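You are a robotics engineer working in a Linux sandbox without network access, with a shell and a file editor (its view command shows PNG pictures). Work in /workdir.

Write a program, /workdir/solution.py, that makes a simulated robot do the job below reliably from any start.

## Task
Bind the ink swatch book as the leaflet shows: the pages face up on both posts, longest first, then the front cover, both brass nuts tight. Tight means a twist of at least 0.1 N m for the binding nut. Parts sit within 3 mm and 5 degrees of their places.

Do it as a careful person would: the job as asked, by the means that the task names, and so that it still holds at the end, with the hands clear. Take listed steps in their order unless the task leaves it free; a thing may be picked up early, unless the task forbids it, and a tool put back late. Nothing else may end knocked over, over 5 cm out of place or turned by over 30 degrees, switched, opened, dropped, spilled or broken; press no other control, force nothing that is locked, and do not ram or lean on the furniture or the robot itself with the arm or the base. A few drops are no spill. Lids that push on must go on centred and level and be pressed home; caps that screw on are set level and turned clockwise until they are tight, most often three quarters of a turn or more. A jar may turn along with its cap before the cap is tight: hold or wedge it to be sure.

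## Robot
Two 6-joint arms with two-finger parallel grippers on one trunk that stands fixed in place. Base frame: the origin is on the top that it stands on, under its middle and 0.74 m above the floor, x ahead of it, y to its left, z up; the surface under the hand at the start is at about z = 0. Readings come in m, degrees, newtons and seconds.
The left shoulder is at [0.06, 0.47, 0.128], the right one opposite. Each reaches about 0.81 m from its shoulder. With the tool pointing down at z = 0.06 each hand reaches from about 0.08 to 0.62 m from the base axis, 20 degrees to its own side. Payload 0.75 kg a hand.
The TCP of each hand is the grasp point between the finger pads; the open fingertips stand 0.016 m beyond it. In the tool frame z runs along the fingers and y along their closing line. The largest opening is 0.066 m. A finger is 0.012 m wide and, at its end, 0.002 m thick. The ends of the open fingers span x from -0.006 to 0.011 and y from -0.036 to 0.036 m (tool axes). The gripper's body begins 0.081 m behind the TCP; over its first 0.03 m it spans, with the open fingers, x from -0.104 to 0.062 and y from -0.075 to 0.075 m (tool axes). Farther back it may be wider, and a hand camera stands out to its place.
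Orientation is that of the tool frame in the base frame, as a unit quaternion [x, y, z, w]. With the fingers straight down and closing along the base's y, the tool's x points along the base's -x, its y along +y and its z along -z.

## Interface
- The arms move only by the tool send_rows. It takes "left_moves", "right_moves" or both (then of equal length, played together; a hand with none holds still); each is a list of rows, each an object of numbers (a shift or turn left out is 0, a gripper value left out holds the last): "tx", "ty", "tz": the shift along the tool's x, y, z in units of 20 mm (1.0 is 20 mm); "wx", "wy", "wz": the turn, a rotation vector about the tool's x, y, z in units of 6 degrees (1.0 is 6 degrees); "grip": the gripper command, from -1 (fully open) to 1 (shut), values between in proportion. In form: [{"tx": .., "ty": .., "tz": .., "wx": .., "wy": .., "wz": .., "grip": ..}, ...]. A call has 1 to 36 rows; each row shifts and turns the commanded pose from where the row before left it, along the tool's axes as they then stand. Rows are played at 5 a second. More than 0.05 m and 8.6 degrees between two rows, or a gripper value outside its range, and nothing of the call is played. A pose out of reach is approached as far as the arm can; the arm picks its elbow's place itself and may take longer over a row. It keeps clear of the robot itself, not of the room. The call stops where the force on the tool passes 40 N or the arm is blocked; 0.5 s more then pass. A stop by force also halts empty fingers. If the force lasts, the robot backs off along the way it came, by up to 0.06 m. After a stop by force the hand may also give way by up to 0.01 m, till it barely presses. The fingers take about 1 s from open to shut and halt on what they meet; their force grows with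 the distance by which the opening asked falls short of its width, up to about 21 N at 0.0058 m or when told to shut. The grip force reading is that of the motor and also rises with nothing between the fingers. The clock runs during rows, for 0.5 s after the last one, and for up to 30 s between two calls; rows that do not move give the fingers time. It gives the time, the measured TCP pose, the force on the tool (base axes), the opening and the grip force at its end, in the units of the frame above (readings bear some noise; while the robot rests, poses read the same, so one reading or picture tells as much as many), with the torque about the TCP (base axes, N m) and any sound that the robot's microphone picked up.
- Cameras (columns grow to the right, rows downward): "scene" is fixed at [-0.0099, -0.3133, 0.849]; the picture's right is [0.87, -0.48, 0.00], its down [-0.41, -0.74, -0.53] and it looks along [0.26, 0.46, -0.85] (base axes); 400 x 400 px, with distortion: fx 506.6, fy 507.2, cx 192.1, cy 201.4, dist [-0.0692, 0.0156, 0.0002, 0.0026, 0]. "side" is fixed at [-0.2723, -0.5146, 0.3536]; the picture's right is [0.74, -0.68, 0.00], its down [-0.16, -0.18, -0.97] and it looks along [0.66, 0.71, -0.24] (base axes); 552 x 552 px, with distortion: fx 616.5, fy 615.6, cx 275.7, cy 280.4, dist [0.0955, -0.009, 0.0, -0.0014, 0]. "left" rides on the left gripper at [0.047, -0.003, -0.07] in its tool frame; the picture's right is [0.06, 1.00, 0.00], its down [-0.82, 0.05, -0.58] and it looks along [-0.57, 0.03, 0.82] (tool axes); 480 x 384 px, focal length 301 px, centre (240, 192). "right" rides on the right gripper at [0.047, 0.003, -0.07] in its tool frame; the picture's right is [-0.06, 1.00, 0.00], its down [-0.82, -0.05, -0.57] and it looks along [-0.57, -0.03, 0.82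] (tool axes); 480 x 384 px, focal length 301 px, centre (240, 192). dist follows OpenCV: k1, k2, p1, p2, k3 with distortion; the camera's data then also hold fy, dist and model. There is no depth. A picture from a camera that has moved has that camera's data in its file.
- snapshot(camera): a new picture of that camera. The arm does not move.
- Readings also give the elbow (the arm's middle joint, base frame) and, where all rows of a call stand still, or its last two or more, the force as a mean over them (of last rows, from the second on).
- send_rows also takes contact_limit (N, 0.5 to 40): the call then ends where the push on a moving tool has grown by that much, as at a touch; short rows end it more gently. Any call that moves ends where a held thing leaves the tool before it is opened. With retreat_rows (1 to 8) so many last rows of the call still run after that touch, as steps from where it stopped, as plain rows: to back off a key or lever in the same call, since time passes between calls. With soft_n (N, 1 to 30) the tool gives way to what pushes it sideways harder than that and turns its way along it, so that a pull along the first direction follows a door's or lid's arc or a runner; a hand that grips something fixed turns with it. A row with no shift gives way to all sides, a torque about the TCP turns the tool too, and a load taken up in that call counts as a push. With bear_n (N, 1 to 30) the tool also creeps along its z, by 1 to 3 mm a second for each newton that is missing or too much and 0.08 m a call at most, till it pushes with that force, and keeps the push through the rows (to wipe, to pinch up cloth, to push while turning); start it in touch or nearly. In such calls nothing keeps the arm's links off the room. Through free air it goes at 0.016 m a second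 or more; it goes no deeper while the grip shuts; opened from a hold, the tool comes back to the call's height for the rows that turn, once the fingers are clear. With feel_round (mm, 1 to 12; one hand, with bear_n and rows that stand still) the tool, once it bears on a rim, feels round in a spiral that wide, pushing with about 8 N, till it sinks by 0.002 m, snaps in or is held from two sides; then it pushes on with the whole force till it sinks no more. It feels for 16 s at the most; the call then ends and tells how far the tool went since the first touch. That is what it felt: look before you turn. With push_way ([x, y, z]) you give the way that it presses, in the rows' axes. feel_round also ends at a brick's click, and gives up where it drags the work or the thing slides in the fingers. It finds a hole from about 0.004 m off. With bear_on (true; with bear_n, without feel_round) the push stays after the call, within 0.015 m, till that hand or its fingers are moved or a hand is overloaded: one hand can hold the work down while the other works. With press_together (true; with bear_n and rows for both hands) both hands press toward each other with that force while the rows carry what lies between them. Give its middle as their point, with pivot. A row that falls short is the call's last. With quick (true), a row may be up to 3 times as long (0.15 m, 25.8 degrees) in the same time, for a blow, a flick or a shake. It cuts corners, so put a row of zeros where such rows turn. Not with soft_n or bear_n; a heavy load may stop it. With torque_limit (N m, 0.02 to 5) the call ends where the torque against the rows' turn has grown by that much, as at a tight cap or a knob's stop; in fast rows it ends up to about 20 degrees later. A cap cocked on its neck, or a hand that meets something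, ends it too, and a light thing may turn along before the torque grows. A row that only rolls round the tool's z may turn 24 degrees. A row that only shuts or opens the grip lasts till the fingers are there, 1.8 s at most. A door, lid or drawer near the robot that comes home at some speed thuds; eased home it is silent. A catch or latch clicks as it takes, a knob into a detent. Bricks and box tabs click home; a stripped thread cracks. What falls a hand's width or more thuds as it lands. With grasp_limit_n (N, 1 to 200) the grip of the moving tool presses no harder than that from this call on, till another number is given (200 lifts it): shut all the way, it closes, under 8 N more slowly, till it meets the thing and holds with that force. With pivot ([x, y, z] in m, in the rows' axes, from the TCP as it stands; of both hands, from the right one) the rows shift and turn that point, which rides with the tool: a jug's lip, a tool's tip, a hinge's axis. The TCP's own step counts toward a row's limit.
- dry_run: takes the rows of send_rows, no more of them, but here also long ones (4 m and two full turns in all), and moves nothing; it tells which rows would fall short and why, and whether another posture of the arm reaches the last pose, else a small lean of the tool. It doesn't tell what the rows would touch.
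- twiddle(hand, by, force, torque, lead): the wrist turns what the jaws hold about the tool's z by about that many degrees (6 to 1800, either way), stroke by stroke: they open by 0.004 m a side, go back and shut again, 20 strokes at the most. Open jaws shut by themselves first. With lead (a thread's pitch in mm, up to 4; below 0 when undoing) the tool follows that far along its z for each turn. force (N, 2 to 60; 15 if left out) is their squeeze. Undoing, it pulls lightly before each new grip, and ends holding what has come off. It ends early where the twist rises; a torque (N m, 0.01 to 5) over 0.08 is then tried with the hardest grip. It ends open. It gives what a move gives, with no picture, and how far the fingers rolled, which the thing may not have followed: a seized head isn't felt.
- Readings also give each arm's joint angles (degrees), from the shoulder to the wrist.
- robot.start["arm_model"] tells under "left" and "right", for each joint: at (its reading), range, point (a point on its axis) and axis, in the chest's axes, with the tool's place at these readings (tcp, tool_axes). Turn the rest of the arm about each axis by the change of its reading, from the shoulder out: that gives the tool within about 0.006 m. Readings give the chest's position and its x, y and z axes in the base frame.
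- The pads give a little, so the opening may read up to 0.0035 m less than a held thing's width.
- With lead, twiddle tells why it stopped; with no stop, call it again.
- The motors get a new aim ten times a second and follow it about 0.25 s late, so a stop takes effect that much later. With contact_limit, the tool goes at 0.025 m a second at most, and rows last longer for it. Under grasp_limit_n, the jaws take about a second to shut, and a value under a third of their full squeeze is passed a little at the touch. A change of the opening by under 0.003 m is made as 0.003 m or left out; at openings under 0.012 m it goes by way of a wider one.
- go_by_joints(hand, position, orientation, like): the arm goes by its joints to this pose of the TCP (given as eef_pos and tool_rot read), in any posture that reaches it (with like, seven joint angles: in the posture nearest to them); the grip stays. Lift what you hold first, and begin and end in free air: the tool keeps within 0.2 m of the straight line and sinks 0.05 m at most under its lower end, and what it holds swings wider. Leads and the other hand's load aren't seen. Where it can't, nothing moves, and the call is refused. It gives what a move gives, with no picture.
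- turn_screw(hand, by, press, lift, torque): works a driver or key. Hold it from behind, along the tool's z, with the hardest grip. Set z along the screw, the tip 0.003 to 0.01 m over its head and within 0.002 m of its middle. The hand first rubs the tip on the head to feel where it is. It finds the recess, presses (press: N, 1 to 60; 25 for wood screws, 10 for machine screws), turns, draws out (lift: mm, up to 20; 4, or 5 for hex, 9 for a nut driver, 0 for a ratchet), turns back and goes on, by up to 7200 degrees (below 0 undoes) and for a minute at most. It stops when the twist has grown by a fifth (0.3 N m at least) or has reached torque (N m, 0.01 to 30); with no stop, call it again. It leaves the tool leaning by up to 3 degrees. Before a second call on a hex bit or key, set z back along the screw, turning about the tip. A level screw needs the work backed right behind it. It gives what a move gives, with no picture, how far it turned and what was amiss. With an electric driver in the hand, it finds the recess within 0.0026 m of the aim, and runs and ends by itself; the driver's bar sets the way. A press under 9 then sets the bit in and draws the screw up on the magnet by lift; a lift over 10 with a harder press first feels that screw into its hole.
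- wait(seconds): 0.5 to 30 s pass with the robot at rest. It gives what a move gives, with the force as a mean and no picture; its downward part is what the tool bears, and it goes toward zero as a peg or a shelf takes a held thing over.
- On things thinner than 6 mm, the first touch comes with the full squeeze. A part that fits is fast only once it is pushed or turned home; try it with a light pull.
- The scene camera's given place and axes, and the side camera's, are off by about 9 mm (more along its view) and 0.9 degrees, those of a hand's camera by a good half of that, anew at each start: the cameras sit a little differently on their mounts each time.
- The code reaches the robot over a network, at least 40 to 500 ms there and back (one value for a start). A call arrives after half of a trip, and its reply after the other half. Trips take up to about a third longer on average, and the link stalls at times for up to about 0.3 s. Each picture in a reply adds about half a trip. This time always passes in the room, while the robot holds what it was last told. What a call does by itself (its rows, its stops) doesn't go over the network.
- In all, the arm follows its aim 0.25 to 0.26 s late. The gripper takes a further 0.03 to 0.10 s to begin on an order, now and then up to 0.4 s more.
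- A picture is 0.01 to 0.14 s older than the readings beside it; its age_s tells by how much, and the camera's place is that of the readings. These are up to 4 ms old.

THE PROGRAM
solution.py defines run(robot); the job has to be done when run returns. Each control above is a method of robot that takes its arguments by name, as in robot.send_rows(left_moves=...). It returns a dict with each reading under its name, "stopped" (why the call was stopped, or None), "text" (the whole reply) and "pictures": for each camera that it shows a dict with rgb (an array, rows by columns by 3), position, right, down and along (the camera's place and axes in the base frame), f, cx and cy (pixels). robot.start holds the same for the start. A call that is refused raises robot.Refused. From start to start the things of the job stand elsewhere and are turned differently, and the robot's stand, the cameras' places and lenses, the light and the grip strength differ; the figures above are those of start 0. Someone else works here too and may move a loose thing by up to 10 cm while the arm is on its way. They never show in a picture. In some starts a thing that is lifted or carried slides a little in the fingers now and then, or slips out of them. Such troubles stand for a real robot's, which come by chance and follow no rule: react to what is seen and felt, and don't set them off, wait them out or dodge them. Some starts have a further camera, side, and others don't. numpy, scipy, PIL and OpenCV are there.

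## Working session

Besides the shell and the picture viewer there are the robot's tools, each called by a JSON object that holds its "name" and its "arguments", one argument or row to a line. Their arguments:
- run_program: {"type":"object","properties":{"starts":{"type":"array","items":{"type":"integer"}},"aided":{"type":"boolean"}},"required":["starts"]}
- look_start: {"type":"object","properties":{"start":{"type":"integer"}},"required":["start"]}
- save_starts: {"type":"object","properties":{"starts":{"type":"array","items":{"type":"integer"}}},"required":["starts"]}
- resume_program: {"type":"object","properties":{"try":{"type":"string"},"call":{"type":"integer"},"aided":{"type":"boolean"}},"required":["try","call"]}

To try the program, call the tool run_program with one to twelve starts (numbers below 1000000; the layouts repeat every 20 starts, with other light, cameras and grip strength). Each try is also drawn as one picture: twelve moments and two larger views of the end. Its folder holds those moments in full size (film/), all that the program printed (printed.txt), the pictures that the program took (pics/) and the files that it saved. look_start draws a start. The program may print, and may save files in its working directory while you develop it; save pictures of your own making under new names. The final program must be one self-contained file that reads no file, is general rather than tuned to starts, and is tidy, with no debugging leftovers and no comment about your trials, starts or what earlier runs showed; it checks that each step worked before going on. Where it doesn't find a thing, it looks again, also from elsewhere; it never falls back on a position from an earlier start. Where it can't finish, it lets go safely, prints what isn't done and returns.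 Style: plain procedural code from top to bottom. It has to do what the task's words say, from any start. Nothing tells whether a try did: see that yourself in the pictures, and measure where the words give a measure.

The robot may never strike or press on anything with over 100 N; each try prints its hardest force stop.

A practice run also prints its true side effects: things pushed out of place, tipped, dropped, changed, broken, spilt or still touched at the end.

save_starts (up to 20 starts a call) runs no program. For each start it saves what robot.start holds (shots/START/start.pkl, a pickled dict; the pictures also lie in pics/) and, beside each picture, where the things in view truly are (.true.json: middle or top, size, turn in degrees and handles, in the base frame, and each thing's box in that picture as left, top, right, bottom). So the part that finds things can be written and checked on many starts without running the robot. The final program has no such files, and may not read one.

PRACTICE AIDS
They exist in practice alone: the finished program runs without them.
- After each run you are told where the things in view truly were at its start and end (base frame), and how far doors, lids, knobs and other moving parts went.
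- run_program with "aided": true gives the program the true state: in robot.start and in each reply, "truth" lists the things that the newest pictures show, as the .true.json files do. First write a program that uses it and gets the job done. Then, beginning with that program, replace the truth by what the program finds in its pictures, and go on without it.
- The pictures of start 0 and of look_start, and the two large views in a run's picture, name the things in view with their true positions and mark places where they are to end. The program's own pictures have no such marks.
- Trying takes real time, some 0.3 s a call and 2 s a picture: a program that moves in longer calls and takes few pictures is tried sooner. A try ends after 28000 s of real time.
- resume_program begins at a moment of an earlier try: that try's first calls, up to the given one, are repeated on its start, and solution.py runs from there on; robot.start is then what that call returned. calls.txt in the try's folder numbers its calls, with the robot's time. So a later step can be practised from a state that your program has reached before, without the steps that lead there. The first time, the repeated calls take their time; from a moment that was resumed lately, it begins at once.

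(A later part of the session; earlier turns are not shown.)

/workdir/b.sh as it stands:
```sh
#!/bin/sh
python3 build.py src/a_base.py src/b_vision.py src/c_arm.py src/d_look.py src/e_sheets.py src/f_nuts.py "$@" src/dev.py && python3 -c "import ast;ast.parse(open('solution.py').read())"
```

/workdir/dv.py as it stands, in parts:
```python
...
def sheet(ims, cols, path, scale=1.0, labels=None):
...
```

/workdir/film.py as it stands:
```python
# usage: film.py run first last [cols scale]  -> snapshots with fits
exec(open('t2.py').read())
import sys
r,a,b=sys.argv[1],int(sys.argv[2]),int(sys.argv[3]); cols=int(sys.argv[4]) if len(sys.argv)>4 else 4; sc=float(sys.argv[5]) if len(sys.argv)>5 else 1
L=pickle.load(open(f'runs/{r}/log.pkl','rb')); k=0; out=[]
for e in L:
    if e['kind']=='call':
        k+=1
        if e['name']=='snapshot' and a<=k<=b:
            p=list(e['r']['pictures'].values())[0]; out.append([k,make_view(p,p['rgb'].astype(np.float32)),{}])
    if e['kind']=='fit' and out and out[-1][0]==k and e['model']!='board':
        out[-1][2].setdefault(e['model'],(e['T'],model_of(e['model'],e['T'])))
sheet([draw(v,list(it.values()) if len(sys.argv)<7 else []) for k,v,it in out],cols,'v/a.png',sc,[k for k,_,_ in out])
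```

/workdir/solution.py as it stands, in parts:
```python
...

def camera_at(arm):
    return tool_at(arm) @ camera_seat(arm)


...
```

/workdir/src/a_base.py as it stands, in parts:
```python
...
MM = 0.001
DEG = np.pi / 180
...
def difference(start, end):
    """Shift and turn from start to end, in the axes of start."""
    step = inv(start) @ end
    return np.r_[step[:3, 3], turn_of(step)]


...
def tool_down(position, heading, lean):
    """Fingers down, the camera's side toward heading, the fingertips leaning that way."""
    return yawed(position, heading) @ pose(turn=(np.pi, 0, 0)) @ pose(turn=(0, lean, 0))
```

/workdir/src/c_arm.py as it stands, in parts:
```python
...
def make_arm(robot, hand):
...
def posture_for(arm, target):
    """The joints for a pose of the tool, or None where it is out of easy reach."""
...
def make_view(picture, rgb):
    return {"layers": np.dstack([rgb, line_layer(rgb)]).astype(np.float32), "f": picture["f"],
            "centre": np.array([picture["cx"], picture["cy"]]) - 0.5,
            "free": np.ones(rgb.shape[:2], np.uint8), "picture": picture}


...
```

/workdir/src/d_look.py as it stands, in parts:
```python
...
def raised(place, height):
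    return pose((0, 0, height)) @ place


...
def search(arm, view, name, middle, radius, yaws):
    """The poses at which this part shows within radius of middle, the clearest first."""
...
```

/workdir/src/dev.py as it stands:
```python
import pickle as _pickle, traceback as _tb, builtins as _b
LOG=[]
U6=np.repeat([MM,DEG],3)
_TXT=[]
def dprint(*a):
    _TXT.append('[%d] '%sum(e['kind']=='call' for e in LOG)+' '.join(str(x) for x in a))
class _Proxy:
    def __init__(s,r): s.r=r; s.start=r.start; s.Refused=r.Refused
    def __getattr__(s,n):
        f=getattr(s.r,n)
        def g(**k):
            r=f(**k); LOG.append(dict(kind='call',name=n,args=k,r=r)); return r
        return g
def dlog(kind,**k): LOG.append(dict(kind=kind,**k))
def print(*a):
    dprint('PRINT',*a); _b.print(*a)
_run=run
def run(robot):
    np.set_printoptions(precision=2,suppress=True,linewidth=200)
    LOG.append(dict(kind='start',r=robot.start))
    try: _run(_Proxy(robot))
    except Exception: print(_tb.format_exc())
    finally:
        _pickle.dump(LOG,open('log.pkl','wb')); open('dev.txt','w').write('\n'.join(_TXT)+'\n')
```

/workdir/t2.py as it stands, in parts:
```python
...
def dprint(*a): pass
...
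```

```bash
cd /workdir && cat t2.py dv.py | head -80; python3 film.py 021_start6 40 56 3 1 raw
```

```text
exec(''.join(open(f'src/{n}.py').read() for n in ['a_base','b_vision','c_arm','d_look','e_sheets']))
from dv import *
import time,glob
np.set_printoptions(precision=2,suppress=True,linewidth=190)
U6=np.repeat([MM,DEG],3)
def dprint(*a): pass
def dlog(*a,**k): pass
NOM={'purple':(297,60,2),'blue':(-133,-38,-3),'green':(297,158,1),'yellow':(-133,158,3),'pink':(297,-38,-2),'red':(-133,60,-1),'cover':(82,160,0)}
def nominal(n):
    u,v,y=NOM[n]; return yawed((u*MM,v*MM,12*MM),y*DEG)@pose((-SHEETS[n]/2*MM,0,0))
def lookouts(pat='runs/013_start*'):
    for r in sorted(glob.glob(pat)):
        for e in pickle.load(open(r+'/log.pkl','rb')):
            if e['kind']=='lookout':
                p=e['view']['picture']; v=make_view(p,p['rgb'].astype(np.float32)); v['free']=e['view']['free']
                yield r,e,v
def draw(view,items,s=1):
    im=np.ascontiguousarray(view['layers'][...,:3].astype(np.uint8)); im=cv2.resize(im,None,fx=s,fy=s,interpolation=cv2.INTER_CUBIC)
    for placed,model in items:
        seen,mid,ac,off,m=edge_profiles(view,placed,model,3)
        for k in range(len(seen)):
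            ok=m[k].max()>.2 and abs(off[m[k].argmax()])<=.8
            d=ac[k][::-1]*[-1,1]*2
            cv2.line(im,tuple(np.int32((mid[k]-d+.5)*s)),tuple(np.int32((mid[k]+d+.5)*s)),(0,255,0) if ok else (255,0,0))
    return im
def fits(run):
    L=pickle.load(open(f'runs/{run}/log.pkl','rb')); k=0; gap={'left':.066,'right':.066}; st=L[0]['r']; v=None
    s0=pickle.load(open('shots/0/start.pkl','rb')); seat={h:inv(read_pose(q,h))@camera_of(q['pictures'][h]) for h in gap for q in [st if h in st['pictures'] else s0]}
    for e in L:
        if e['kind']=='call':
            k+=1
            if e['name']=='snapshot':
                h=e['args']['camera']; rr=e['r']
                class R:
                    def snapshot(s,camera): return rr
                v=take_view(dict(robot=R(),hand=h,gap=gap[h],errors=np.zeros(22),seat=seat[h])); done=set()
            else:
                for hh in gap: gap[hh]=e['r'][hh+'_finger_gap']
        if e['kind']=='fit' and e['model'] not in done:
            done.add(e['model']); yield k,v,e['model'],e['T'],gap[h]
import pickle, numpy as np, cv2
from PIL import Image
def sheet(ims, cols, path, scale=1.0, labels=None):
    ims=[cv2.resize(i,None,fx=scale,fy=scale,interpolation=cv2.INTER_CUBIC if scale>1 else cv2.INTER_AREA) if scale!=1 else i.copy() for i in ims]
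    h=max(i.shape[0] for i in ims); w=max(i.shape[1] for i in ims)
    rows=(len(ims)+cols-1)//cols
    W=np.zeros((rows*h,cols*w,3),np.uint8)
    for k,i in enumerate(ims):
        if i.ndim==2: i=np.dstack([i]*3)
        i=np.ascontiguousarray(i)
        if labels: cv2.putText(i,str(labels[k]),(4,16),0,0.5,(0,255,255),1)
        W[(k//cols)*h:(k//cols)*h+i.shape[0],(k%cols)*w:(k%cols)*w+i.shape[1]]=i
    Image.fromarray(W).save(path)
def plot(series, size=(600,280), title=''):
    im=np.full((size[1],size[0],3),255,np.uint8); cols=[(220,0,0),(0,0,220),(0,150,0),(200,120,0),(150,0,150),(0,150,150)]
    series=[np.c_[np.arange(len(s)),s] if np.ndim(s)==1 else np.array(s) for s in series]
    a=np.concatenate(series); lo=a.min(0); hi=a.max(0)+1e-9
    for s,c in zip(series,cols*5):
        p=(s-lo)/(hi-lo)*[size[0]-60,-(size[1]-30)]+[50,size[1]-15]; p=p.astype(np.int32)
        cv2.polylines(im,[p],False,c,1,cv2.LINE_AA)
        for q in p: cv2.circle(im,tuple(int(v) for v in q),2,c,-1)
    cv2.putText(im,'%.2f'%hi[1],(0,18),0,.4,(0,0,0)); cv2.putText(im,'%.2f'%lo[1],(0,size[1]-12),0,.4,(0,0,0)); cv2.putText(im,title,(size[0]//2,12),0,.45,(0,0,0))
    return im
```

View /workdir/v/a.png

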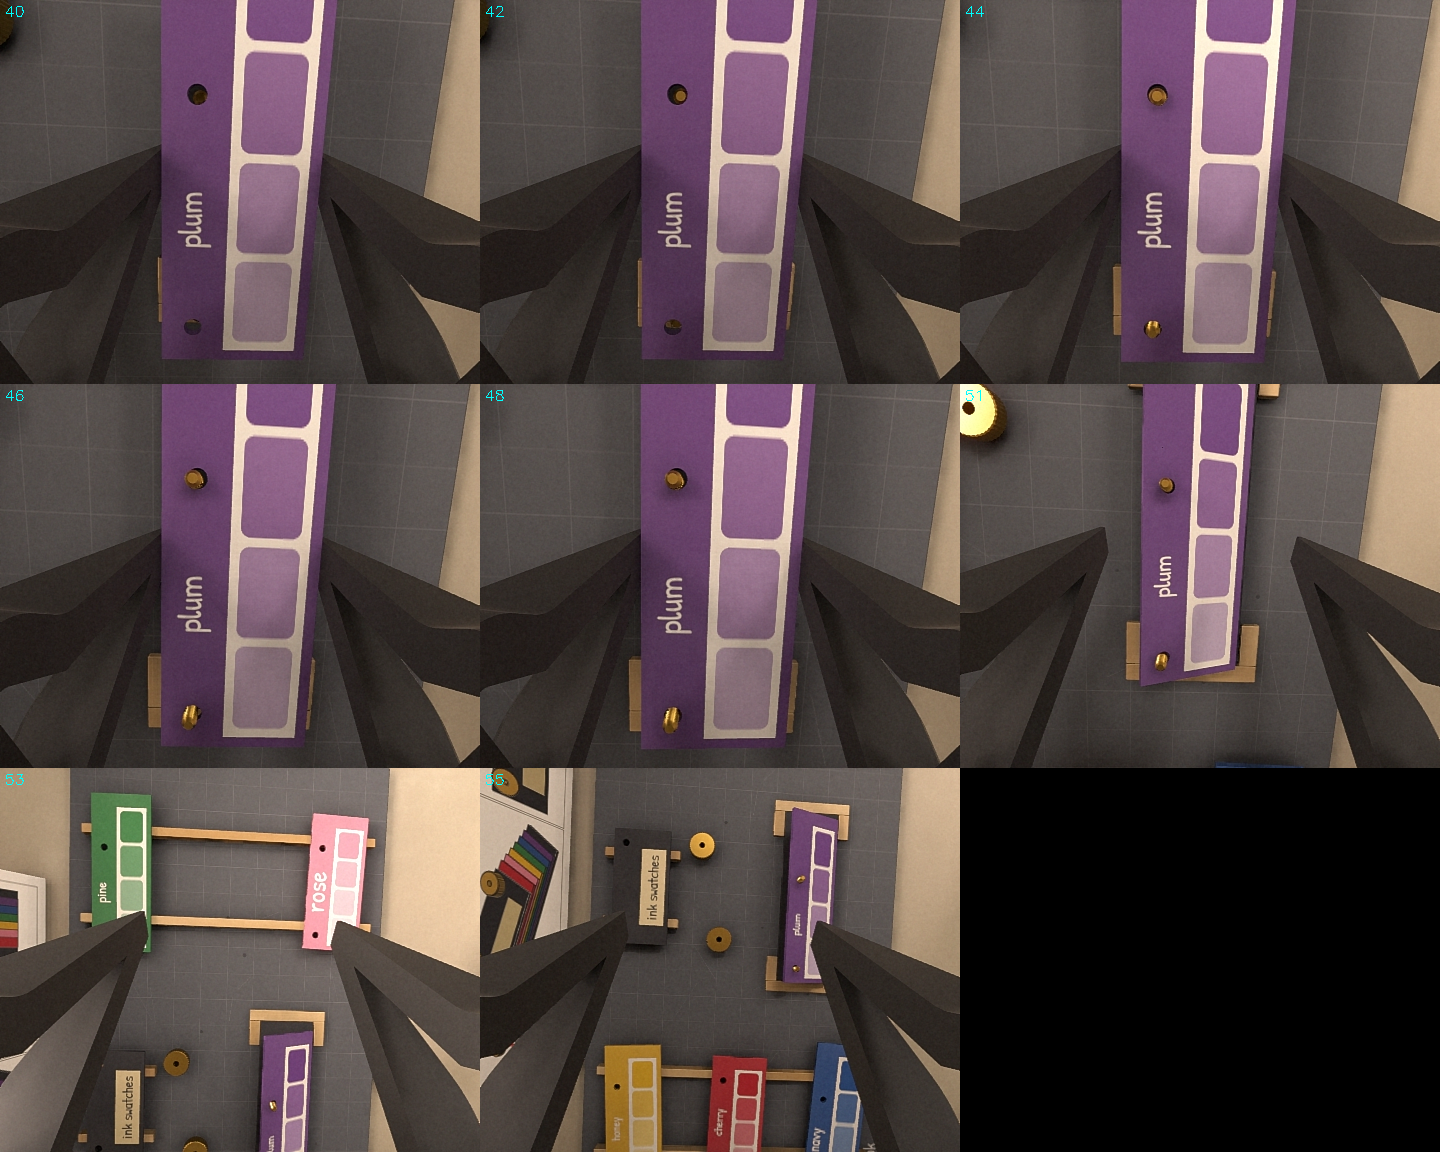

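```bash
cd /workdir && cat > c30.py <<'E'
exec(open('t2.py').read())
ims=[];labs=[]
for run in ['021_start6','021_start3','021_start5']:
    L=pickle.load(open(f'runs/{run}/log.pkl','rb')); k=0
    for e in L:
        if e['kind']=='call':
            k+=1
            if e['name']=='snapshot' and k<36:
                p=list(e['r']['pictures'].values())[0]; v=make_view(p,p['rgb'].astype(np.float32))
                if k<18:
                    pass
    break
# calibrations have no 'fit' log: use brass blob detection
for run in ['021_start6','021_start3']:
    L=pickle.load(open(f'runs/{run}/log.pkl','rb')); k=0
    for e in L:
        if e['kind']=='call':
            k+=1
            if e['name']=='snapshot' and 4<k<18:
                ims.append(list(e['r']['pictures'].values())[0]['rgb']); labs.append(k)
sheet(ims[:12],4,'v/a.png',0.75,labs)
E
python3 c30.py
```

```text
(no output)
```

View /workdir/v/a.png

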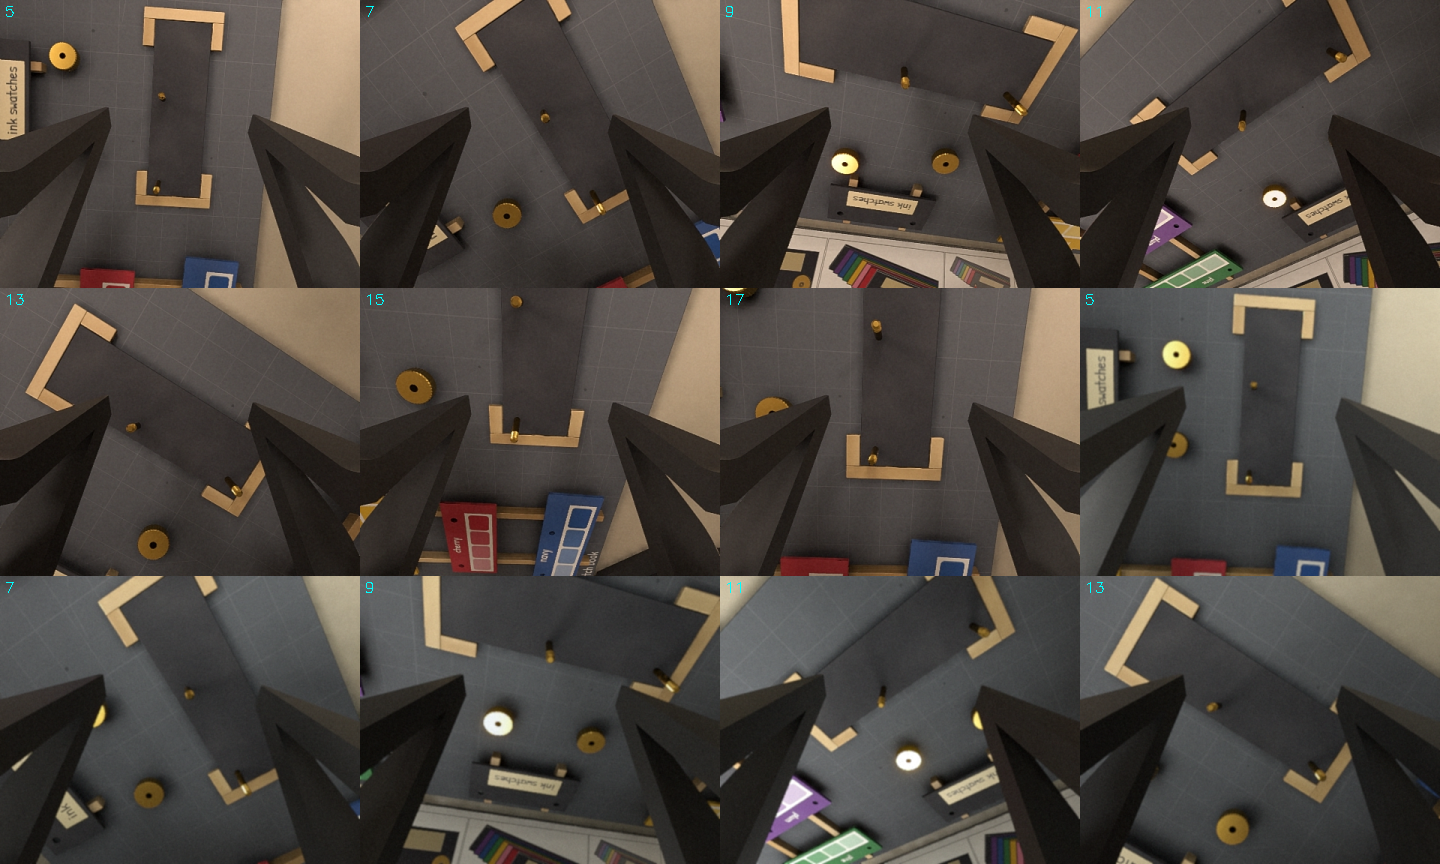

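```bash
cd /workdir && cat > c31.py <<'E'
exec(open('t2.py').read())
L=pickle.load(open(f'runs/021_start6/log.pkl','rb')); k=0; P={}
for e in L:
    if e['kind']=='call':
        k+=1
        if e['name']=='snapshot': P[k]=list(e['r']['pictures'].values())[0]['rgb']
def crop(k,x,y,r=28):
    im=P[k][y-r:y+r,x-r:x+r].astype(np.float32)
    return (255*(im/255)**0.6).astype(np.uint8)
ims=[crop(9,394,138),crop(9,247,104),crop(15,207,188),crop(13,310,266),crop(17,209,54),crop(11,216,160)]
sheet(ims,3,'v/a.png',8)
E
python3 c31.py
```

```text
(no output)
```

View /workdir/v/a.png

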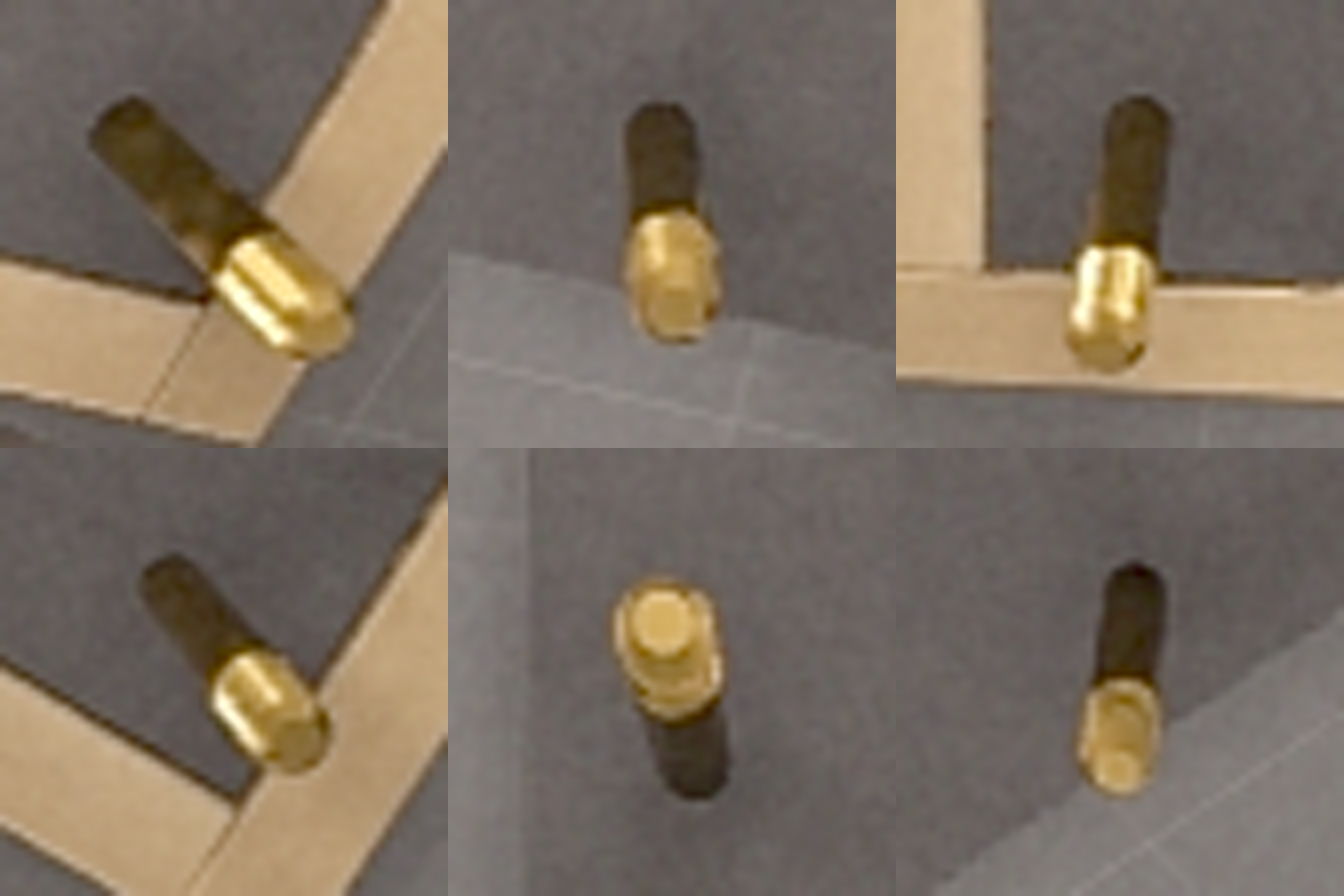

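```bash
cd /workdir && ls runs | tail -22 | tr '\n' ' '; ls runs/021_start6; cat > c32.py <<'E'
import re,glob,sys,numpy as np
np.set_printoptions(precision=2,suppress=True,linewidth=190)
for r in sorted(glob.glob('runs/014*')+glob.glob('runs/021*')):
    try: T=open(r+'/dev.txt').read().splitlines()
    except: continue
    prev=None
    for l in T:
        if '=====' in l: name=l.split('=====')[1]; prev=None
        m=re.search(r'down ([\d.]+) \[([^\]]*)\] (\[.*\])',l)
        if m:
            h=float(m.group(1)); o=np.array(m.group(2).split(),float)
            if prev is not None and prev[1][[2,5]].min()>27.6 and h<27.8: print(r[5:],name,prev[1],'->',h,o,'STUCK' if o[[2,5]].max()>27.5 and h<26.5 else '',m.group(3))
            prev=(h,o)
        if 'seated' in l and ('cover' in name or 'red' in name): print('   ',name,prev,l[:110])
E
python3 c32.py
```

```text
013_start1 013_start2 013_start3 013_start4 013_start6 013_start7 013_start9 014_start0 014_start4 014_start5 015_start0 016_start0 017_start0 018_start0 019_start0 020_start0 021_start1 021_start2 021_start3 021_start4 021_start5 021_start6 calls.txt
dev.txt
film
film.png
log.pkl
pics
printed.txt
solution.py
014_start0  purple left [-0.    0.27 27.77 -0.    0.16 27.7 ] -> 24.3 [ 0.12  0.22 24.76  0.12  0.12 24.79]  [0.4, 0.1, 1.6]
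014_start0  blue left [ 0.14  0.25 27.92  0.14 -0.09 27.85] -> 23.7 [-0.22  0.79 23.69 -0.22  1.15 23.62]  [-0.7, -0.9, 2.3]
014_start0  green left [ 0.53 -0.24 32.15  0.53 -0.7  32.51] -> 27.1 [-0.35  0.12 25.47 -0.35 -0.04 25.06]  [0.8, 0.2, 0.8]
014_start0  yellow left [ 0.49 -0.73 29.54  0.49 -0.56 29.28] -> 25.2 [ 0.7  -0.22 26.79  0.67 -0.75 28.88] STUCK [-2.2, 1.3, 7.3]
014_start0  pink left [ 0.93 -0.25 29.08  0.93 -0.84 28.95] -> 24.5 [ 0.17  0.56 24.91  0.17  0.83 24.91]  [0.3, -0.7, 2.1]
014_start0  red left [ 0.21 -0.01 32.02  0.21 -0.32 32.26] -> 27.5 [ 0.33 -0.12 27.38  0.33 -0.6  27.13]  [1.2, -1.2, 3.3]
     red left (27.5, array([ 0.33, -0.12, 27.38,  0.33, -0.6 , 27.13])) [471]   seated True [ 0.25  0.99 21.08  0.25  0.89 21.46] 0.021 1.6472559049564939
     cover left (30.5, array([ 0.27,  0.58, 32.08,  0.27,  0.81, 31.95])) [501]   seated False [ 0.37  0.63 24.27  0.27  0.99 28.12] 0.024 3.465377268391286
     cover left (30.5, array([ 0.06, -0.13, 32.02,  0.03,  0.45, 29.94])) [545]   seated True [-0.03 -0.17 24.42 -0.03  0.42 24.1 ] 0.024 1.502872539378326
021_start1  blue left [-0.17  0.22 28.36 -0.17  0.45 28.8 ] -> 23.7 [ 0.76  1.06 27.93  0.75  1.13 28.75] STUCK [-3.1, 3.3, 10.7]
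021_start2  purple right [-0.04  0.42 29.81 -0.05  0.4  28.97] -> 24.3 [ 0.61  0.43 28.96  0.56  0.43 26.08] STUCK [-3.7, -6.2, 0.7]
021_start2  blue left [ 0.15  0.19 28.52  0.15  0.24 28.23] -> 23.7 [ 0.84  0.58 24.57  0.84  0.49 24.95]  [-0.1, -0.1, 3.5]
021_start2  green right [-0.02 -0.33 30.86 -0.03 -0.23 31.3 ] -> 27.1 [ 0.31  0.63 27.81  0.3   0.16 26.99]  [0.3, 1.1, 1.9]
021_start2  yellow left [ 0.31 -0.24 29.    0.31 -0.15 28.96] -> 25.2 [-0.13 -0.9  24.02 -0.14 -1.1  24.44]  [1.1, -1.0, 3.0]
021_start2  pink right [ 0.09  0.09 28.06  0.09 -0.05 28.36] -> 24.5 [-0.62  0.33 26.75 -0.62  0.06 26.68]  [-0.5, -0.1, 1.5]
021_start2  red left [-0.08 -0.83 31.86 -0.08 -0.8  32.42] -> 27.5 [ 0.17 -0.79 28.31  0.17 -1.1  28.6 ]  [-1.2, 1.9, 5.2]
     red left (27.5, array([ 0.17, -0.79, 28.31,  0.17, -1.1 , 28.6 ])) [356]   seated True [ 0.41 -0.8  21.4   0.4  -0.72 22.23] 0.021 0.6486119423079711
     cover left (30.5, array([-0.37, -0.56, 30.55, -0.37, -0.75, 31.06])) [386]   seated True [-0.67  0.47 26.91 -0.68  0.09 26.37] 0.024 1.5621125990920965
021_start3  purple left [ 0.7   0.61 27.99  0.69  0.46 28.79] -> 24.3 [ 0.67  0.68 27.72  0.66  0.71 28.49] STUCK [-2.4, 2.6, 9.8]
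021_start4  purple right [ 0.23  1.14 27.99  0.23  1.02 27.81] -> 24.3 [ 0.66  1.24 25.02  0.66  1.11 25.05]  [0.7, 0.0, 1.1]
021_start4  blue left [ 0.82 -0.15 28.36  0.82 -0.26 28.95] -> 23.7 [ 0.85  0.14 28.04  0.85  0.04 28.76] STUCK [-3.1, 5.3, 10.1]
021_start5  purple right [ 0.54  0.93 29.02  0.54  0.98 29.3 ] -> 24.3 [-1.17  1.17 29.11 -1.17  0.94 28.34] STUCK [1.1, -2.7, 10.3]
021_start6  purple left [ 0.81 -0.79 29.01  0.81 -0.75 28.72] -> 24.3 [ 0.96 -0.32 28.29  0.96 -0.39 28.62] STUCK [-1.8, 2.6, 8.9]
```

```bash
cd /workdir && python3 film.py 021_start1 74 92 3 1 raw; grep "^\[7[4-9]\]\|^\[8[0-9]\]\|^\[90" runs/021_start1/dev.txt | cut -c1-140
```

```text
[76]    score 0.74
[76]     see blue 74 0.88 13 21 [-0.54 -0.53  0.48 -0.95  0.03 -0.22]
[78]     see blue 72 0.9 16 21 [-0.59 -0.21 -0.81  0.1  -0.25  0.03]
[81]     see blue 65 0.86 14 21 [ 0.16  0.06 -0.    0.32 -0.06 -0.05]
[82]   grasp miss [ 0.74 -0.45  4.58]
[83]   grasp miss [ 0.74 -0.55  4.48]
[84]   grasp miss [ 0.65 -0.64  4.48]
[85]   grasp miss [ 0.65 -0.74  4.38]
[87]   gap 0.0512
[89]     see blue 62 0.89 15 21 [ 0.48 -1.18  0.72 -0.5   0.27  0.27]
```

View /workdir/v/a.png

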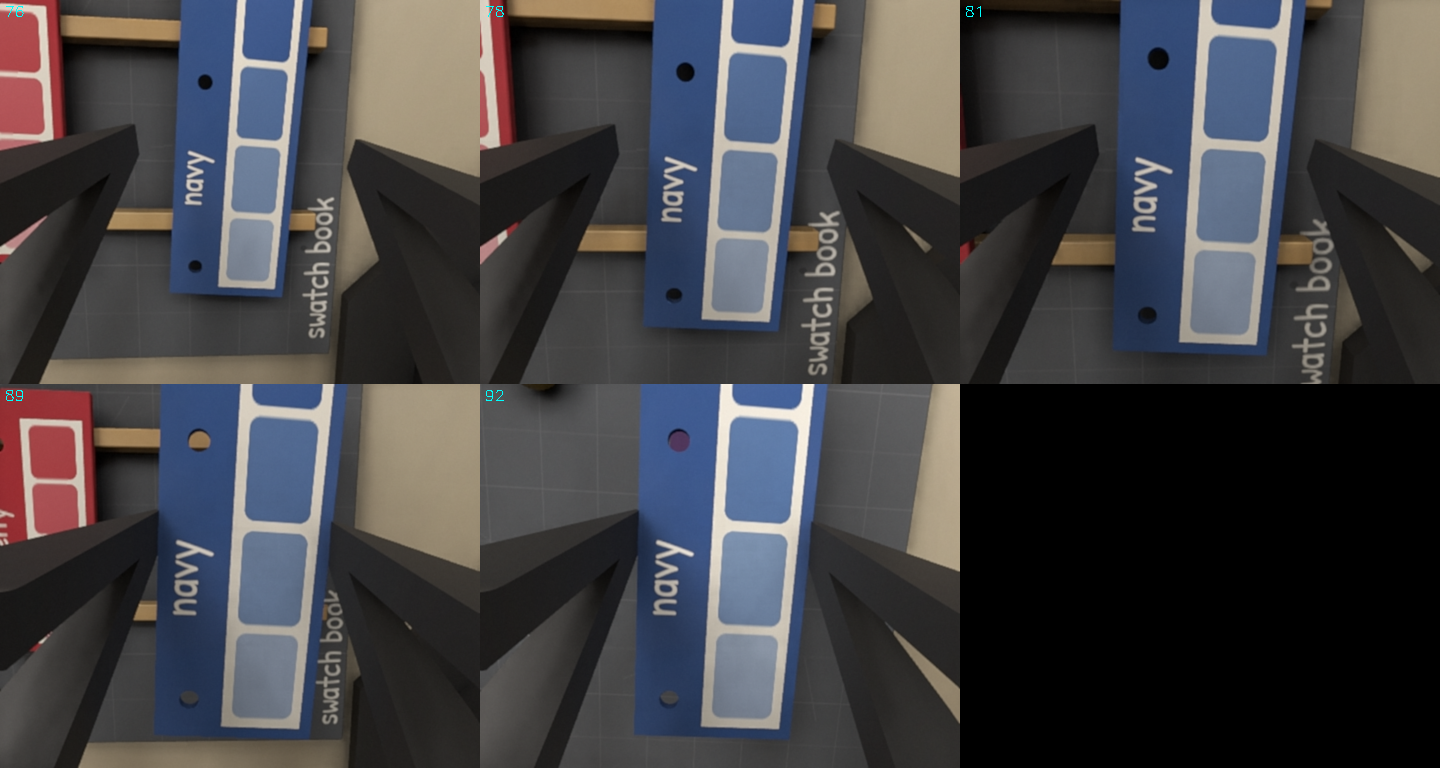

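```bash
cd /workdir && cat > c33.py <<'E'
exec(open('t2.py').read())
L=pickle.load(open(f'runs/021_start1/log.pkl','rb')); k=0
for e in L:
    if e['kind']=='call':
        k+=1
        if e['name']!='snapshot' and 77<=k<=87:
            r=e['r']; print(k,r['stopped'],r['left_eef_pos'],r['left_ft_force'],r['left_torque'],r['left_joint angles'],r['left_elbow'])
            if k==85: print(r['text'][:300])
print(L[0]['r']['chest position'], L[0]['r']['arm_model']['left']['point'][0])
E
python3 c33.py
```

```text
77 None [0.2191, 0.362, 0.0411] [1.3, 0.7, 1.2] [-0.01, 0.06, 0.01] [10.1, -20.5, 0.0, 153.7, 31.3, 49.4, 74.6] [0.0111, 0.479, 0.43]
79 None [0.2176, 0.3622, 0.031] [-0.3, -0.9, 2.5] [0.04, 0.13, 0.0] [10.0, -18.6, 0.0, 155.0, 32.9, 46.7, 71.6] [0.0211, 0.477, 0.4311]
80 None [0.2177, 0.3622, 0.0271] [0.3, -1.0, 1.7] [0.04, 0.08, 0.0] [10.0, -17.9, 0.0, 155.5, 33.7, 45.4, 70.5] [0.0251, 0.4761, 0.4321]
82 None [0.2176, 0.3623, 0.027] [0.9, -0.2, 2.2] [0.03, 0.03, -0.04] [9.9, -17.9, 0.0, 155.5, 33.7, 45.4, 70.5] [0.0251, 0.4761, 0.4321]
83 None [0.2175, 0.3623, 0.0269] [0.1, -0.7, 2.6] [0.0, 0.07, -0.02] [9.9, -17.9, 0.0, 155.5, 33.7, 45.4, 70.5] [0.0251, 0.4761, 0.4321]
84 None [0.2174, 0.3624, 0.0269] [1.4, -1.2, 1.8] [0.01, 0.04, 0.0] [9.9, -17.9, 0.0, 155.5, 33.7, 45.4, 70.5] [0.0251, 0.4761, 0.4321]
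85 None [0.2173, 0.3624, 0.0268] [0.3, -1.3, 1.0] [0.03, 0.08, 0.01] [9.9, -17.9, 0.0, 155.5, 33.7, 45.4, 70.5] [0.0251, 0.4761, 0.4321]
clock: 113.0
left_eef_pos: [0.2173, 0.3624, 0.0268]
left_tool_rot: [-0.663, 0.72, -0.137, -0.149]
left_ft_force: [0.3, -1.3, 1.0]
left_torque: [0.03, 0.08, 0.01]
left_finger_gap: 0.066
left_gripper_force: 0.1
left_joint angles: [9.9, -17.9, 0.0, 155.5, 33.7, 45.4, 70.5]
left_elbow: [0.0251, 0.4761, 
86 None [0.2172, 0.3624, 0.0267] [0.7, -1.1, 0.3] [0.01, 0.04, 0.0] [9.9, -17.9, 0.0, 155.6, 33.7, 45.4, 70.5] [0.0251, 0.4761, 0.4321]
87 None [0.2171, 0.3626, 0.0259] [0.7, -0.9, 1.0] [-0.11, -0.03, -0.01] [9.8, -17.9, 0.0, 155.7, 33.8, 45.3, 70.1] [0.0251, 0.4761, 0.4321]
[0.0003, 0.0, 0.1282] [0.06, 0.47, -0.048]
```

View /workdir/start0/pics/000_side.png

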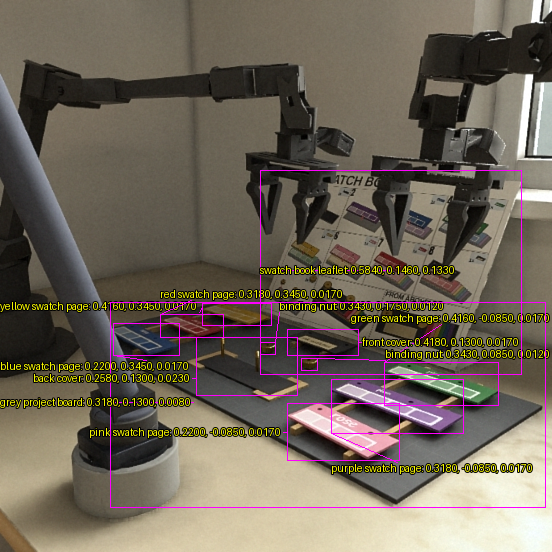

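```bash
cd /workdir && cat > c33.py <<'E'
exec(open('t2.py').read())
L=pickle.load(open(f'runs/021_start1/log.pkl','rb')); k=0
print(L[0]['r']['arm_model']['left']['range'])
import glob
for run in sorted(glob.glob('runs/021*')):
    L=pickle.load(open(f'{run}/log.pkl','rb'))
    for h in ('left','right'):
        J=np.array([e['r'][h+'_joint angles'] for e in L if e['kind']=='call' and e['name']!='snapshot'])
        print(run,h,J.min(0),J.max(0))
E
python3 c33.py
```

```text
[[-175.0, 175.0], [-104.0, 70.0], [0.0, 0.0], [2.0, 178.0], [-175.0, 175.0], [-105.0, 126.0], [-175.0, 175.0]]
runs/021_start1 left [-44.  -40.5   0.   63.9  -2.7  28.4  18.1] [ 64.7  41.2   0.  155.7  33.8 103.8 148. ]
runs/021_start1 right [ -5.3 -22.6   0.  120.3  20.9  84.   82. ] [ -4.9 -22.2   0.  120.7  20.9  84.   82.3]
runs/021_start2 left [  -7.2  -24.4    0.    58.1    0.    31.3 -145.6] [ 64.5  38.8   0.  153.5  42.3  93.5 158.3]
runs/021_start2 right [ -6.4 -24.3   0.   37.7  -0.6  24.6  30.8] [ 68.6  49.    0.  133.5  33.4  97.8 160. ]
runs/021_start3 left [-16.5 -11.8   0.   67.4  -0.2  32.5   0.1] [ 52.5  39.2   0.  130.8  34.2  90.9 132. ]
runs/021_start3 right [ -6.2 -22.2   0.  120.4  21.2  84.   81.4] [ -5.9 -21.8   0.  120.8  21.4  84.1  81.6]
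runs/021_start4 left [-28.2 -29.1   0.   44.1   0.1  34.3  15.5] [ 57.1  37.4   0.  145.3  40.4  97.8 142.9]
runs/021_start4 right [ -5.1 -22.4   0.   29.8  -2.2  40.9  21. ] [ 64.4  54.7   0.  120.4  29.3  98.1 151.3]
runs/021_start5 left [ -3.5 -28.3   0.   24.6  -1.   37.7  21.1] [ 69.9  48.3   0.  127.6  33.1  99.  151.4]
runs/021_start5 right [ -5.8 -42.6   0.   42.1   2.4  39.4  24.6] [ 71.8  46.7   0.  135.5  38.7  93.6 156.8]
runs/021_start6 left [-48.9 -43.1   0.   58.9   0.1  28.5  19.3] [ 73.9  39.6   0.  134.9  38.6 104.4 163.7]
runs/021_start6 right [ -5.4 -22.7   0.  120.4  21.   83.9  82.2] [ -5.  -22.3   0.  120.8  21.2  84.2  82.2]
```

```bash
cd /workdir
cat > exp_dry.py <<'E'


def dry(arm, targets):
    rows, at = [], arm["command"]
    for t in targets:
        step = difference(at, t) / np.repeat([20 * MM, 6 * DEG], 3)
        rows.append(dict(zip(("tx", "ty", "tz", "wx", "wy", "wz"), step.tolist()))); at = t
    return arm["robot"].dry_run(**{arm["hand"] + "_moves": rows})


def run(robot):
    arms = [make_arm(robot, hand) for hand in ("left", "right")]
    arm = arms[0]
    first = True
    for x, y in ((0.22, 0.345), (0.217, 0.362), (0.2, 0.38), (0.17, 0.33), (0.15, 0.30), (0.22, 0.44), (0.13, 0.25)):
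        for head, lean in ((-90, 25), (-90, 10), (-90, 0), (90, 0), (90, 10), (90, 25)):
            t = tool_down((x, y, 0.02), head * DEG, lean * DEG)
            r = dry(arm, [raised(t, 0.07), t])
            if first: dprint({k: v for k, v in r.items() if k != 'pictures'}); first = False
            j = posture_for(arm, t)
            dprint(x, y, head, lean, None if j is None else np.round(j / DEG), r['text'][:230].replace('\n', ' | '))
E
./b.sh exp_dry.py
```

```text
(no output)
```

{"name": "run_program", "arguments": {
  "starts": [1]
}}

```text
start 1: the program ran to its end; ended at 8 s after 42 calls; force stops 0; side effects: none; picture: runs/022_start1/film.png
truly, at the start (base frame, m): purple swatch page middle [0.318, -0.085, 0.017], turned -88.0 degrees; blue swatch page middle [0.22, 0.345, 0.017], turned -93.0 degrees; green swatch page middle [0.416, -0.085, 0.017], turned -89.0 degrees; yellow swatch page middle [0.416, 0.345, 0.017], turned -87.0 degrees; pink swatch page middle [0.22, -0.085, 0.017], turned -92.0 degrees; red swatch page middle [0.318, 0.345, 0.017], turned -91.0 degrees; front cover middle [0.418, 0.13, 0.017], turned -90.0 degrees; binding nut middle [0.343, 0.175, 0.012], turned 90.0 degrees; binding nut middle [0.342, 0.077, 0.012], turned -166.0 degrees; grey project board middle [0.318, 0.13, 0.008], turned -90.0 degrees; swatch book leaflet middle [0.582, 0.151, 0.133], turned -90.0 degrees; back cover middle [0.258, 0.13, 0.023], turned -90.0 degrees
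truly, at the end (base frame, m): purple swatch page middle [0.318, -0.085, 0.017], turned -88.0 degrees; blue swatch page middle [0.22, 0.345, 0.017], turned -93.0 degrees; green swatch page middle [0.416, -0.085, 0.017], turned -89.0 degrees; yellow swatch page middle [0.416, 0.345, 0.017], turned -87.0 degrees; pink swatch page middle [0.22, -0.085, 0.017], turned -92.0 degrees; red swatch page middle [0.318, 0.345, 0.017], turned -91.0 degrees; front cover middle [0.418, 0.13, 0.017], turned -90.0 degrees; binding nut middle [0.343, 0.175, 0.012], turned 90.0 degrees; binding nut middle [0.342, 0.077, 0.012], turned -166.0 degrees; grey project board middle [0.318, 0.13, 0.008], turned -90.0 degrees; swatch book leaflet middle [0.582, 0.151, 0.133], turned -90.0 degrees; back cover middle [0.258, 0.13, 0.023], turned -90.0 degrees
```

```bash
cd /workdir && cut -c1-210 runs/022_start1/dev.txt | sed 's/^\[[0-9]*\] //' | head -44
```

```text
{'stopped': None, 'text': 'every row is in reach', 'every row is in reach': ''}
0.22 0.345 -90 25 [ 14. -16. 157.  40.  40.  73.] every row is in reach
0.22 0.345 -90 10 [ 29. -16. 152.  14.  40. 109.] every row is in reach
0.22 0.345 -90 0 [ 38. -13. 148.   0.  44. 128.] every row is in reach
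0.22 0.345 90 0 [ 38. -13. 148.  -0.  44. -52.] every row is in reach
0.22 0.345 90 10 [ 45.  -8. 144.  -9.  51. -39.] every row is in reach
0.22 0.345 90 25 [ 53.   1. 138. -17.  63. -27.] every row is in reach
0.217 0.362 -90 25 [  9. -17. 158.  38.  42.  69.] left hand would fall short: row 2 (row 2: the arm would meet the robot's body; short by 0.004 m and 0.0 degrees; no clear posture reaches the last pose fro
0.217 0.362 -90 10 [ 25. -18. 154.  14.  41. 105.] every row is in reach
0.217 0.362 -90 0 [ 35. -15. 150.   0.  45. 124.] every row is in reach
0.217 0.362 90 0 [ 35. -15. 150.  -0.  45. -55.] every row is in reach
0.217 0.362 90 10 [ 42. -10. 147. -10.  51. -41.] every row is in reach
0.217 0.362 90 25 [ 51.  -1. 141. -18.  62. -28.] every row is in reach
0.2 0.38 -90 25 [  2. -22. 161.  36.  46.  65.] left hand would fall short: row 2 (row 2: the arm would meet the robot's body; short by 0.052 m and 0.0 degrees; no clear posture reaches the last pose from 
0.2 0.38 -90 10 [ 22. -23. 158.  14.  43. 102.] left hand would fall short: row 2 (row 2: the arm would meet the robot's body; short by 0.044 m and 0.0 degrees; no clear posture reaches the last pose from 
0.2 0.38 -90 0 [ 33. -20. 155.   0.  45. 123.] left hand would fall short: row 2 (row 2: the arm would meet the robot's body; short by 0.037 m and 0.0 degrees; no clear posture reaches the last pose from h
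0.2 0.38 90 0 [ 33. -20. 155.  -0.  45. -57.] left hand would fall short: row 2 (row 2: the arm would meet the robot's body; short by 0.036 m and 0.0 degrees; no clear posture reaches the last pose from he
0.2 0.38 90 10 [ 42. -15. 151. -10.  51. -42.] left hand would fall short: row 2 (row 2: the arm would meet the robot's body; short by 0.022 m and 0.0 degrees; no clear posture reaches the last pose from h
0.2 0.38 90 25 [ 51.  -5. 146. -18.  61. -27.] every row is in reach
0.17 0.33 -90 25 [ 27. -26. 164.  39.  37.  86.] left hand would fall short: row 2 (row 2: the arm would meet the robot's body; short by 0.025 m and 0.0 degrees; no clear posture reaches the last pose from
0.17 0.33 -90 10 [ 44. -23. 157.  12.  39. 125.] every row is in reach
0.17 0.33 -90 0 [ 52. -18. 153.   0.  45. 142.] every row is in reach
0.17 0.33 90 0 [ 52. -18. 153.  -0.  45. -38.] every row is in reach
0.17 0.33 90 10 [ 58. -11. 148.  -7.  52. -28.] every row is in reach
0.17 0.33 90 25 [ 64.  -1. 140. -12.  64. -19.] every row is in reach
0.15 0.3 -90 25 [ 44. -26. 164.  38.  30. 102.] left hand would fall short: row 2 (row 2: the arm would meet the robot's body; short by 0.023 m and 0.0 degrees; no clear posture reaches the last pose from 
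0.15 0.3 -90 10 [ 56. -20. 156.   9.  37. 139.] every row is in reach
0.15 0.3 -90 0 [ 62. -15. 150.   0.  45. 152.] every row is in reach
0.15 0.3 90 0 [ 62. -15. 150.  -0.  45. -28.] every row is in reach
0.15 0.3 90 10 [ 66.  -8. 144.  -5.  53. -20.] every row is in reach
0.15 0.3 90 25 [ 71.   2. 136.  -9.  66. -14.] every row is in reach
0.22 0.44 -90 25 [-19. -15. 156.  31.  52.  49.] left hand would fall short: row 2 (row 2: the arm would meet the robot's body; short by 0.044 m and 0.0 degrees; no clear posture reaches the last pose from
0.22 0.44 -90 10 [ -2. -21. 156.  14.  46.  78.] left hand would fall short: row 2 (row 2: the arm would meet the robot's body; short by 0.038 m and 0.0 degrees; no clear posture reaches the last pose from
0.22 0.44 -90 0 [ 11. -21. 155.   0.  46. 101.] left hand would fall short: row 2 (row 2: the arm would meet the robot's body; short by 0.036 m and 0.0 degrees; no clear posture reaches the last pose from 
0.22 0.44 90 0 [ 11. -21. 155.  -0.  46. -79.] left hand would fall short: row 2 (row 2: the arm would meet the robot's body; short by 0.036 m and 0.0 degrees; no clear posture reaches the last pose from h
0.22 0.44 90 10 [ 22. -18. 154. -12.  49. -59.] left hand would fall short: row 2 (row 2: the arm would meet the robot's body; short by 0.033 m and 0.0 degrees; no clear posture reaches the last pose from 
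0.22 0.44 90 25 [ 36. -10. 151. -24.  57. -38.] left hand would fall short: row 2 (row 2: the arm would meet the robot's body; short by 0.032 m and 0.0 degrees; no clear posture reaches the last pose from 
0.13 0.25 -90 25 [ 63. -19. 159.  34.  20. 123.] left hand would fall short: row 2 (row 2: the arm would meet the robot's body; short by 0.022 m and 0.0 degrees; no clear posture reaches the last pose from
0.13 0.25 -90 10 [ 69. -13. 149.   6.  34. 154.] every row is in reach
0.13 0.25 -90 0 [ 72.  -7. 143.   0.  45. 162.] every row is in reach
0.13 0.25 90 0 [ 72.  -7. 143.  -0.  45. -18.] every row is in reach
0.13 0.25 90 10 [ 75.  -1. 136.  -3.  55. -13.] every row is in reach
0.13 0.25 90 25 [ 77.   9. 127.  -6.  69. -10.] every row is in reach
```

```bash
cd /workdir
cat > replay.py <<'E'
import sys,pickle,os
run=sys.argv[1]
L=pickle.load(open(f'runs/{run}/log.pkl','rb')); calls=[e for e in L if e['kind']=='call']
G={}; exec(open(f'runs/{run}/solution.py').read(),G)
class Done(BaseException): pass
class R:
    start=L[0]['r']; k=0
    class Refused(Exception): pass
    def __getattr__(s,n):
        def g(**kw):
            if R.k>=len(calls) or calls[R.k]['name']!=n: raise Done()
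            R.k+=1; return calls[R.k-1]['r']
        return g
out={}; tv=G['take_view']
def take_view(arm):
    v=tv(arm); out[R.k]=dict(camera=G['camera_at'](arm),free=v['free'],tool=G['tool_at'](arm)); return v
G['take_view']=take_view
try: G['_run'](R())
except (Done,Exception) as e: print(run,'ended',R.k,len(calls),repr(e))
pickle.dump(out,open(f'runs/{run}/cams.pkl','wb'))
E
cat >> t2.py <<'E'
def views(run):
    L=pickle.load(open(f'runs/{run}/log.pkl','rb')); k=0; out={}
    import os
    C=pickle.load(open(f'runs/{run}/cams.pkl','rb')) if os.path.exists(f'runs/{run}/cams.pkl') else {}
    for e in L:
        if e['kind']=='call':
            k+=1; last=e
        if e['kind']=='view': C[k]=e
        if k in C and k not in out and (e['kind']=='view' or e['kind']=='call'):
            p=list(last['r']['pictures'].values())[0]; out[k]=(p,C[k])
    return out
def load_view(item):
    p,c=item; v=make_view(p,p['rgb'].astype(np.float32)); v['free']=c['free']; return v,{'camera':c['camera']}
def camera_at(arm): return arm['camera']
E
nproc; for s in 1 3 4 5 6; do (OMP_NUM_THREADS=1 python3 replay.py 021_start$s &) ; done; sleep 75; ls runs/021_start*/cams.pkl
```

```text
2
021_start6 ended 73 73 Unfinished('the purple was not found')
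021_start3 ended 106 106 Unfinished('the purple sheet could not be put on the posts')
021_start4 ended 208 208 Unfinished('the blue sheet could not be put on the posts')
021_start1 ended 225 225 Unfinished('the blue sheet could not be put on the posts')
021_start5 ended 149 149 Unfinished('the purple sheet could not be put on the posts')
runs/021_start1/cams.pkl
runs/021_start3/cams.pkl
runs/021_start4/cams.pkl
runs/021_start5/cams.pkl
runs/021_start6/cams.pkl
```

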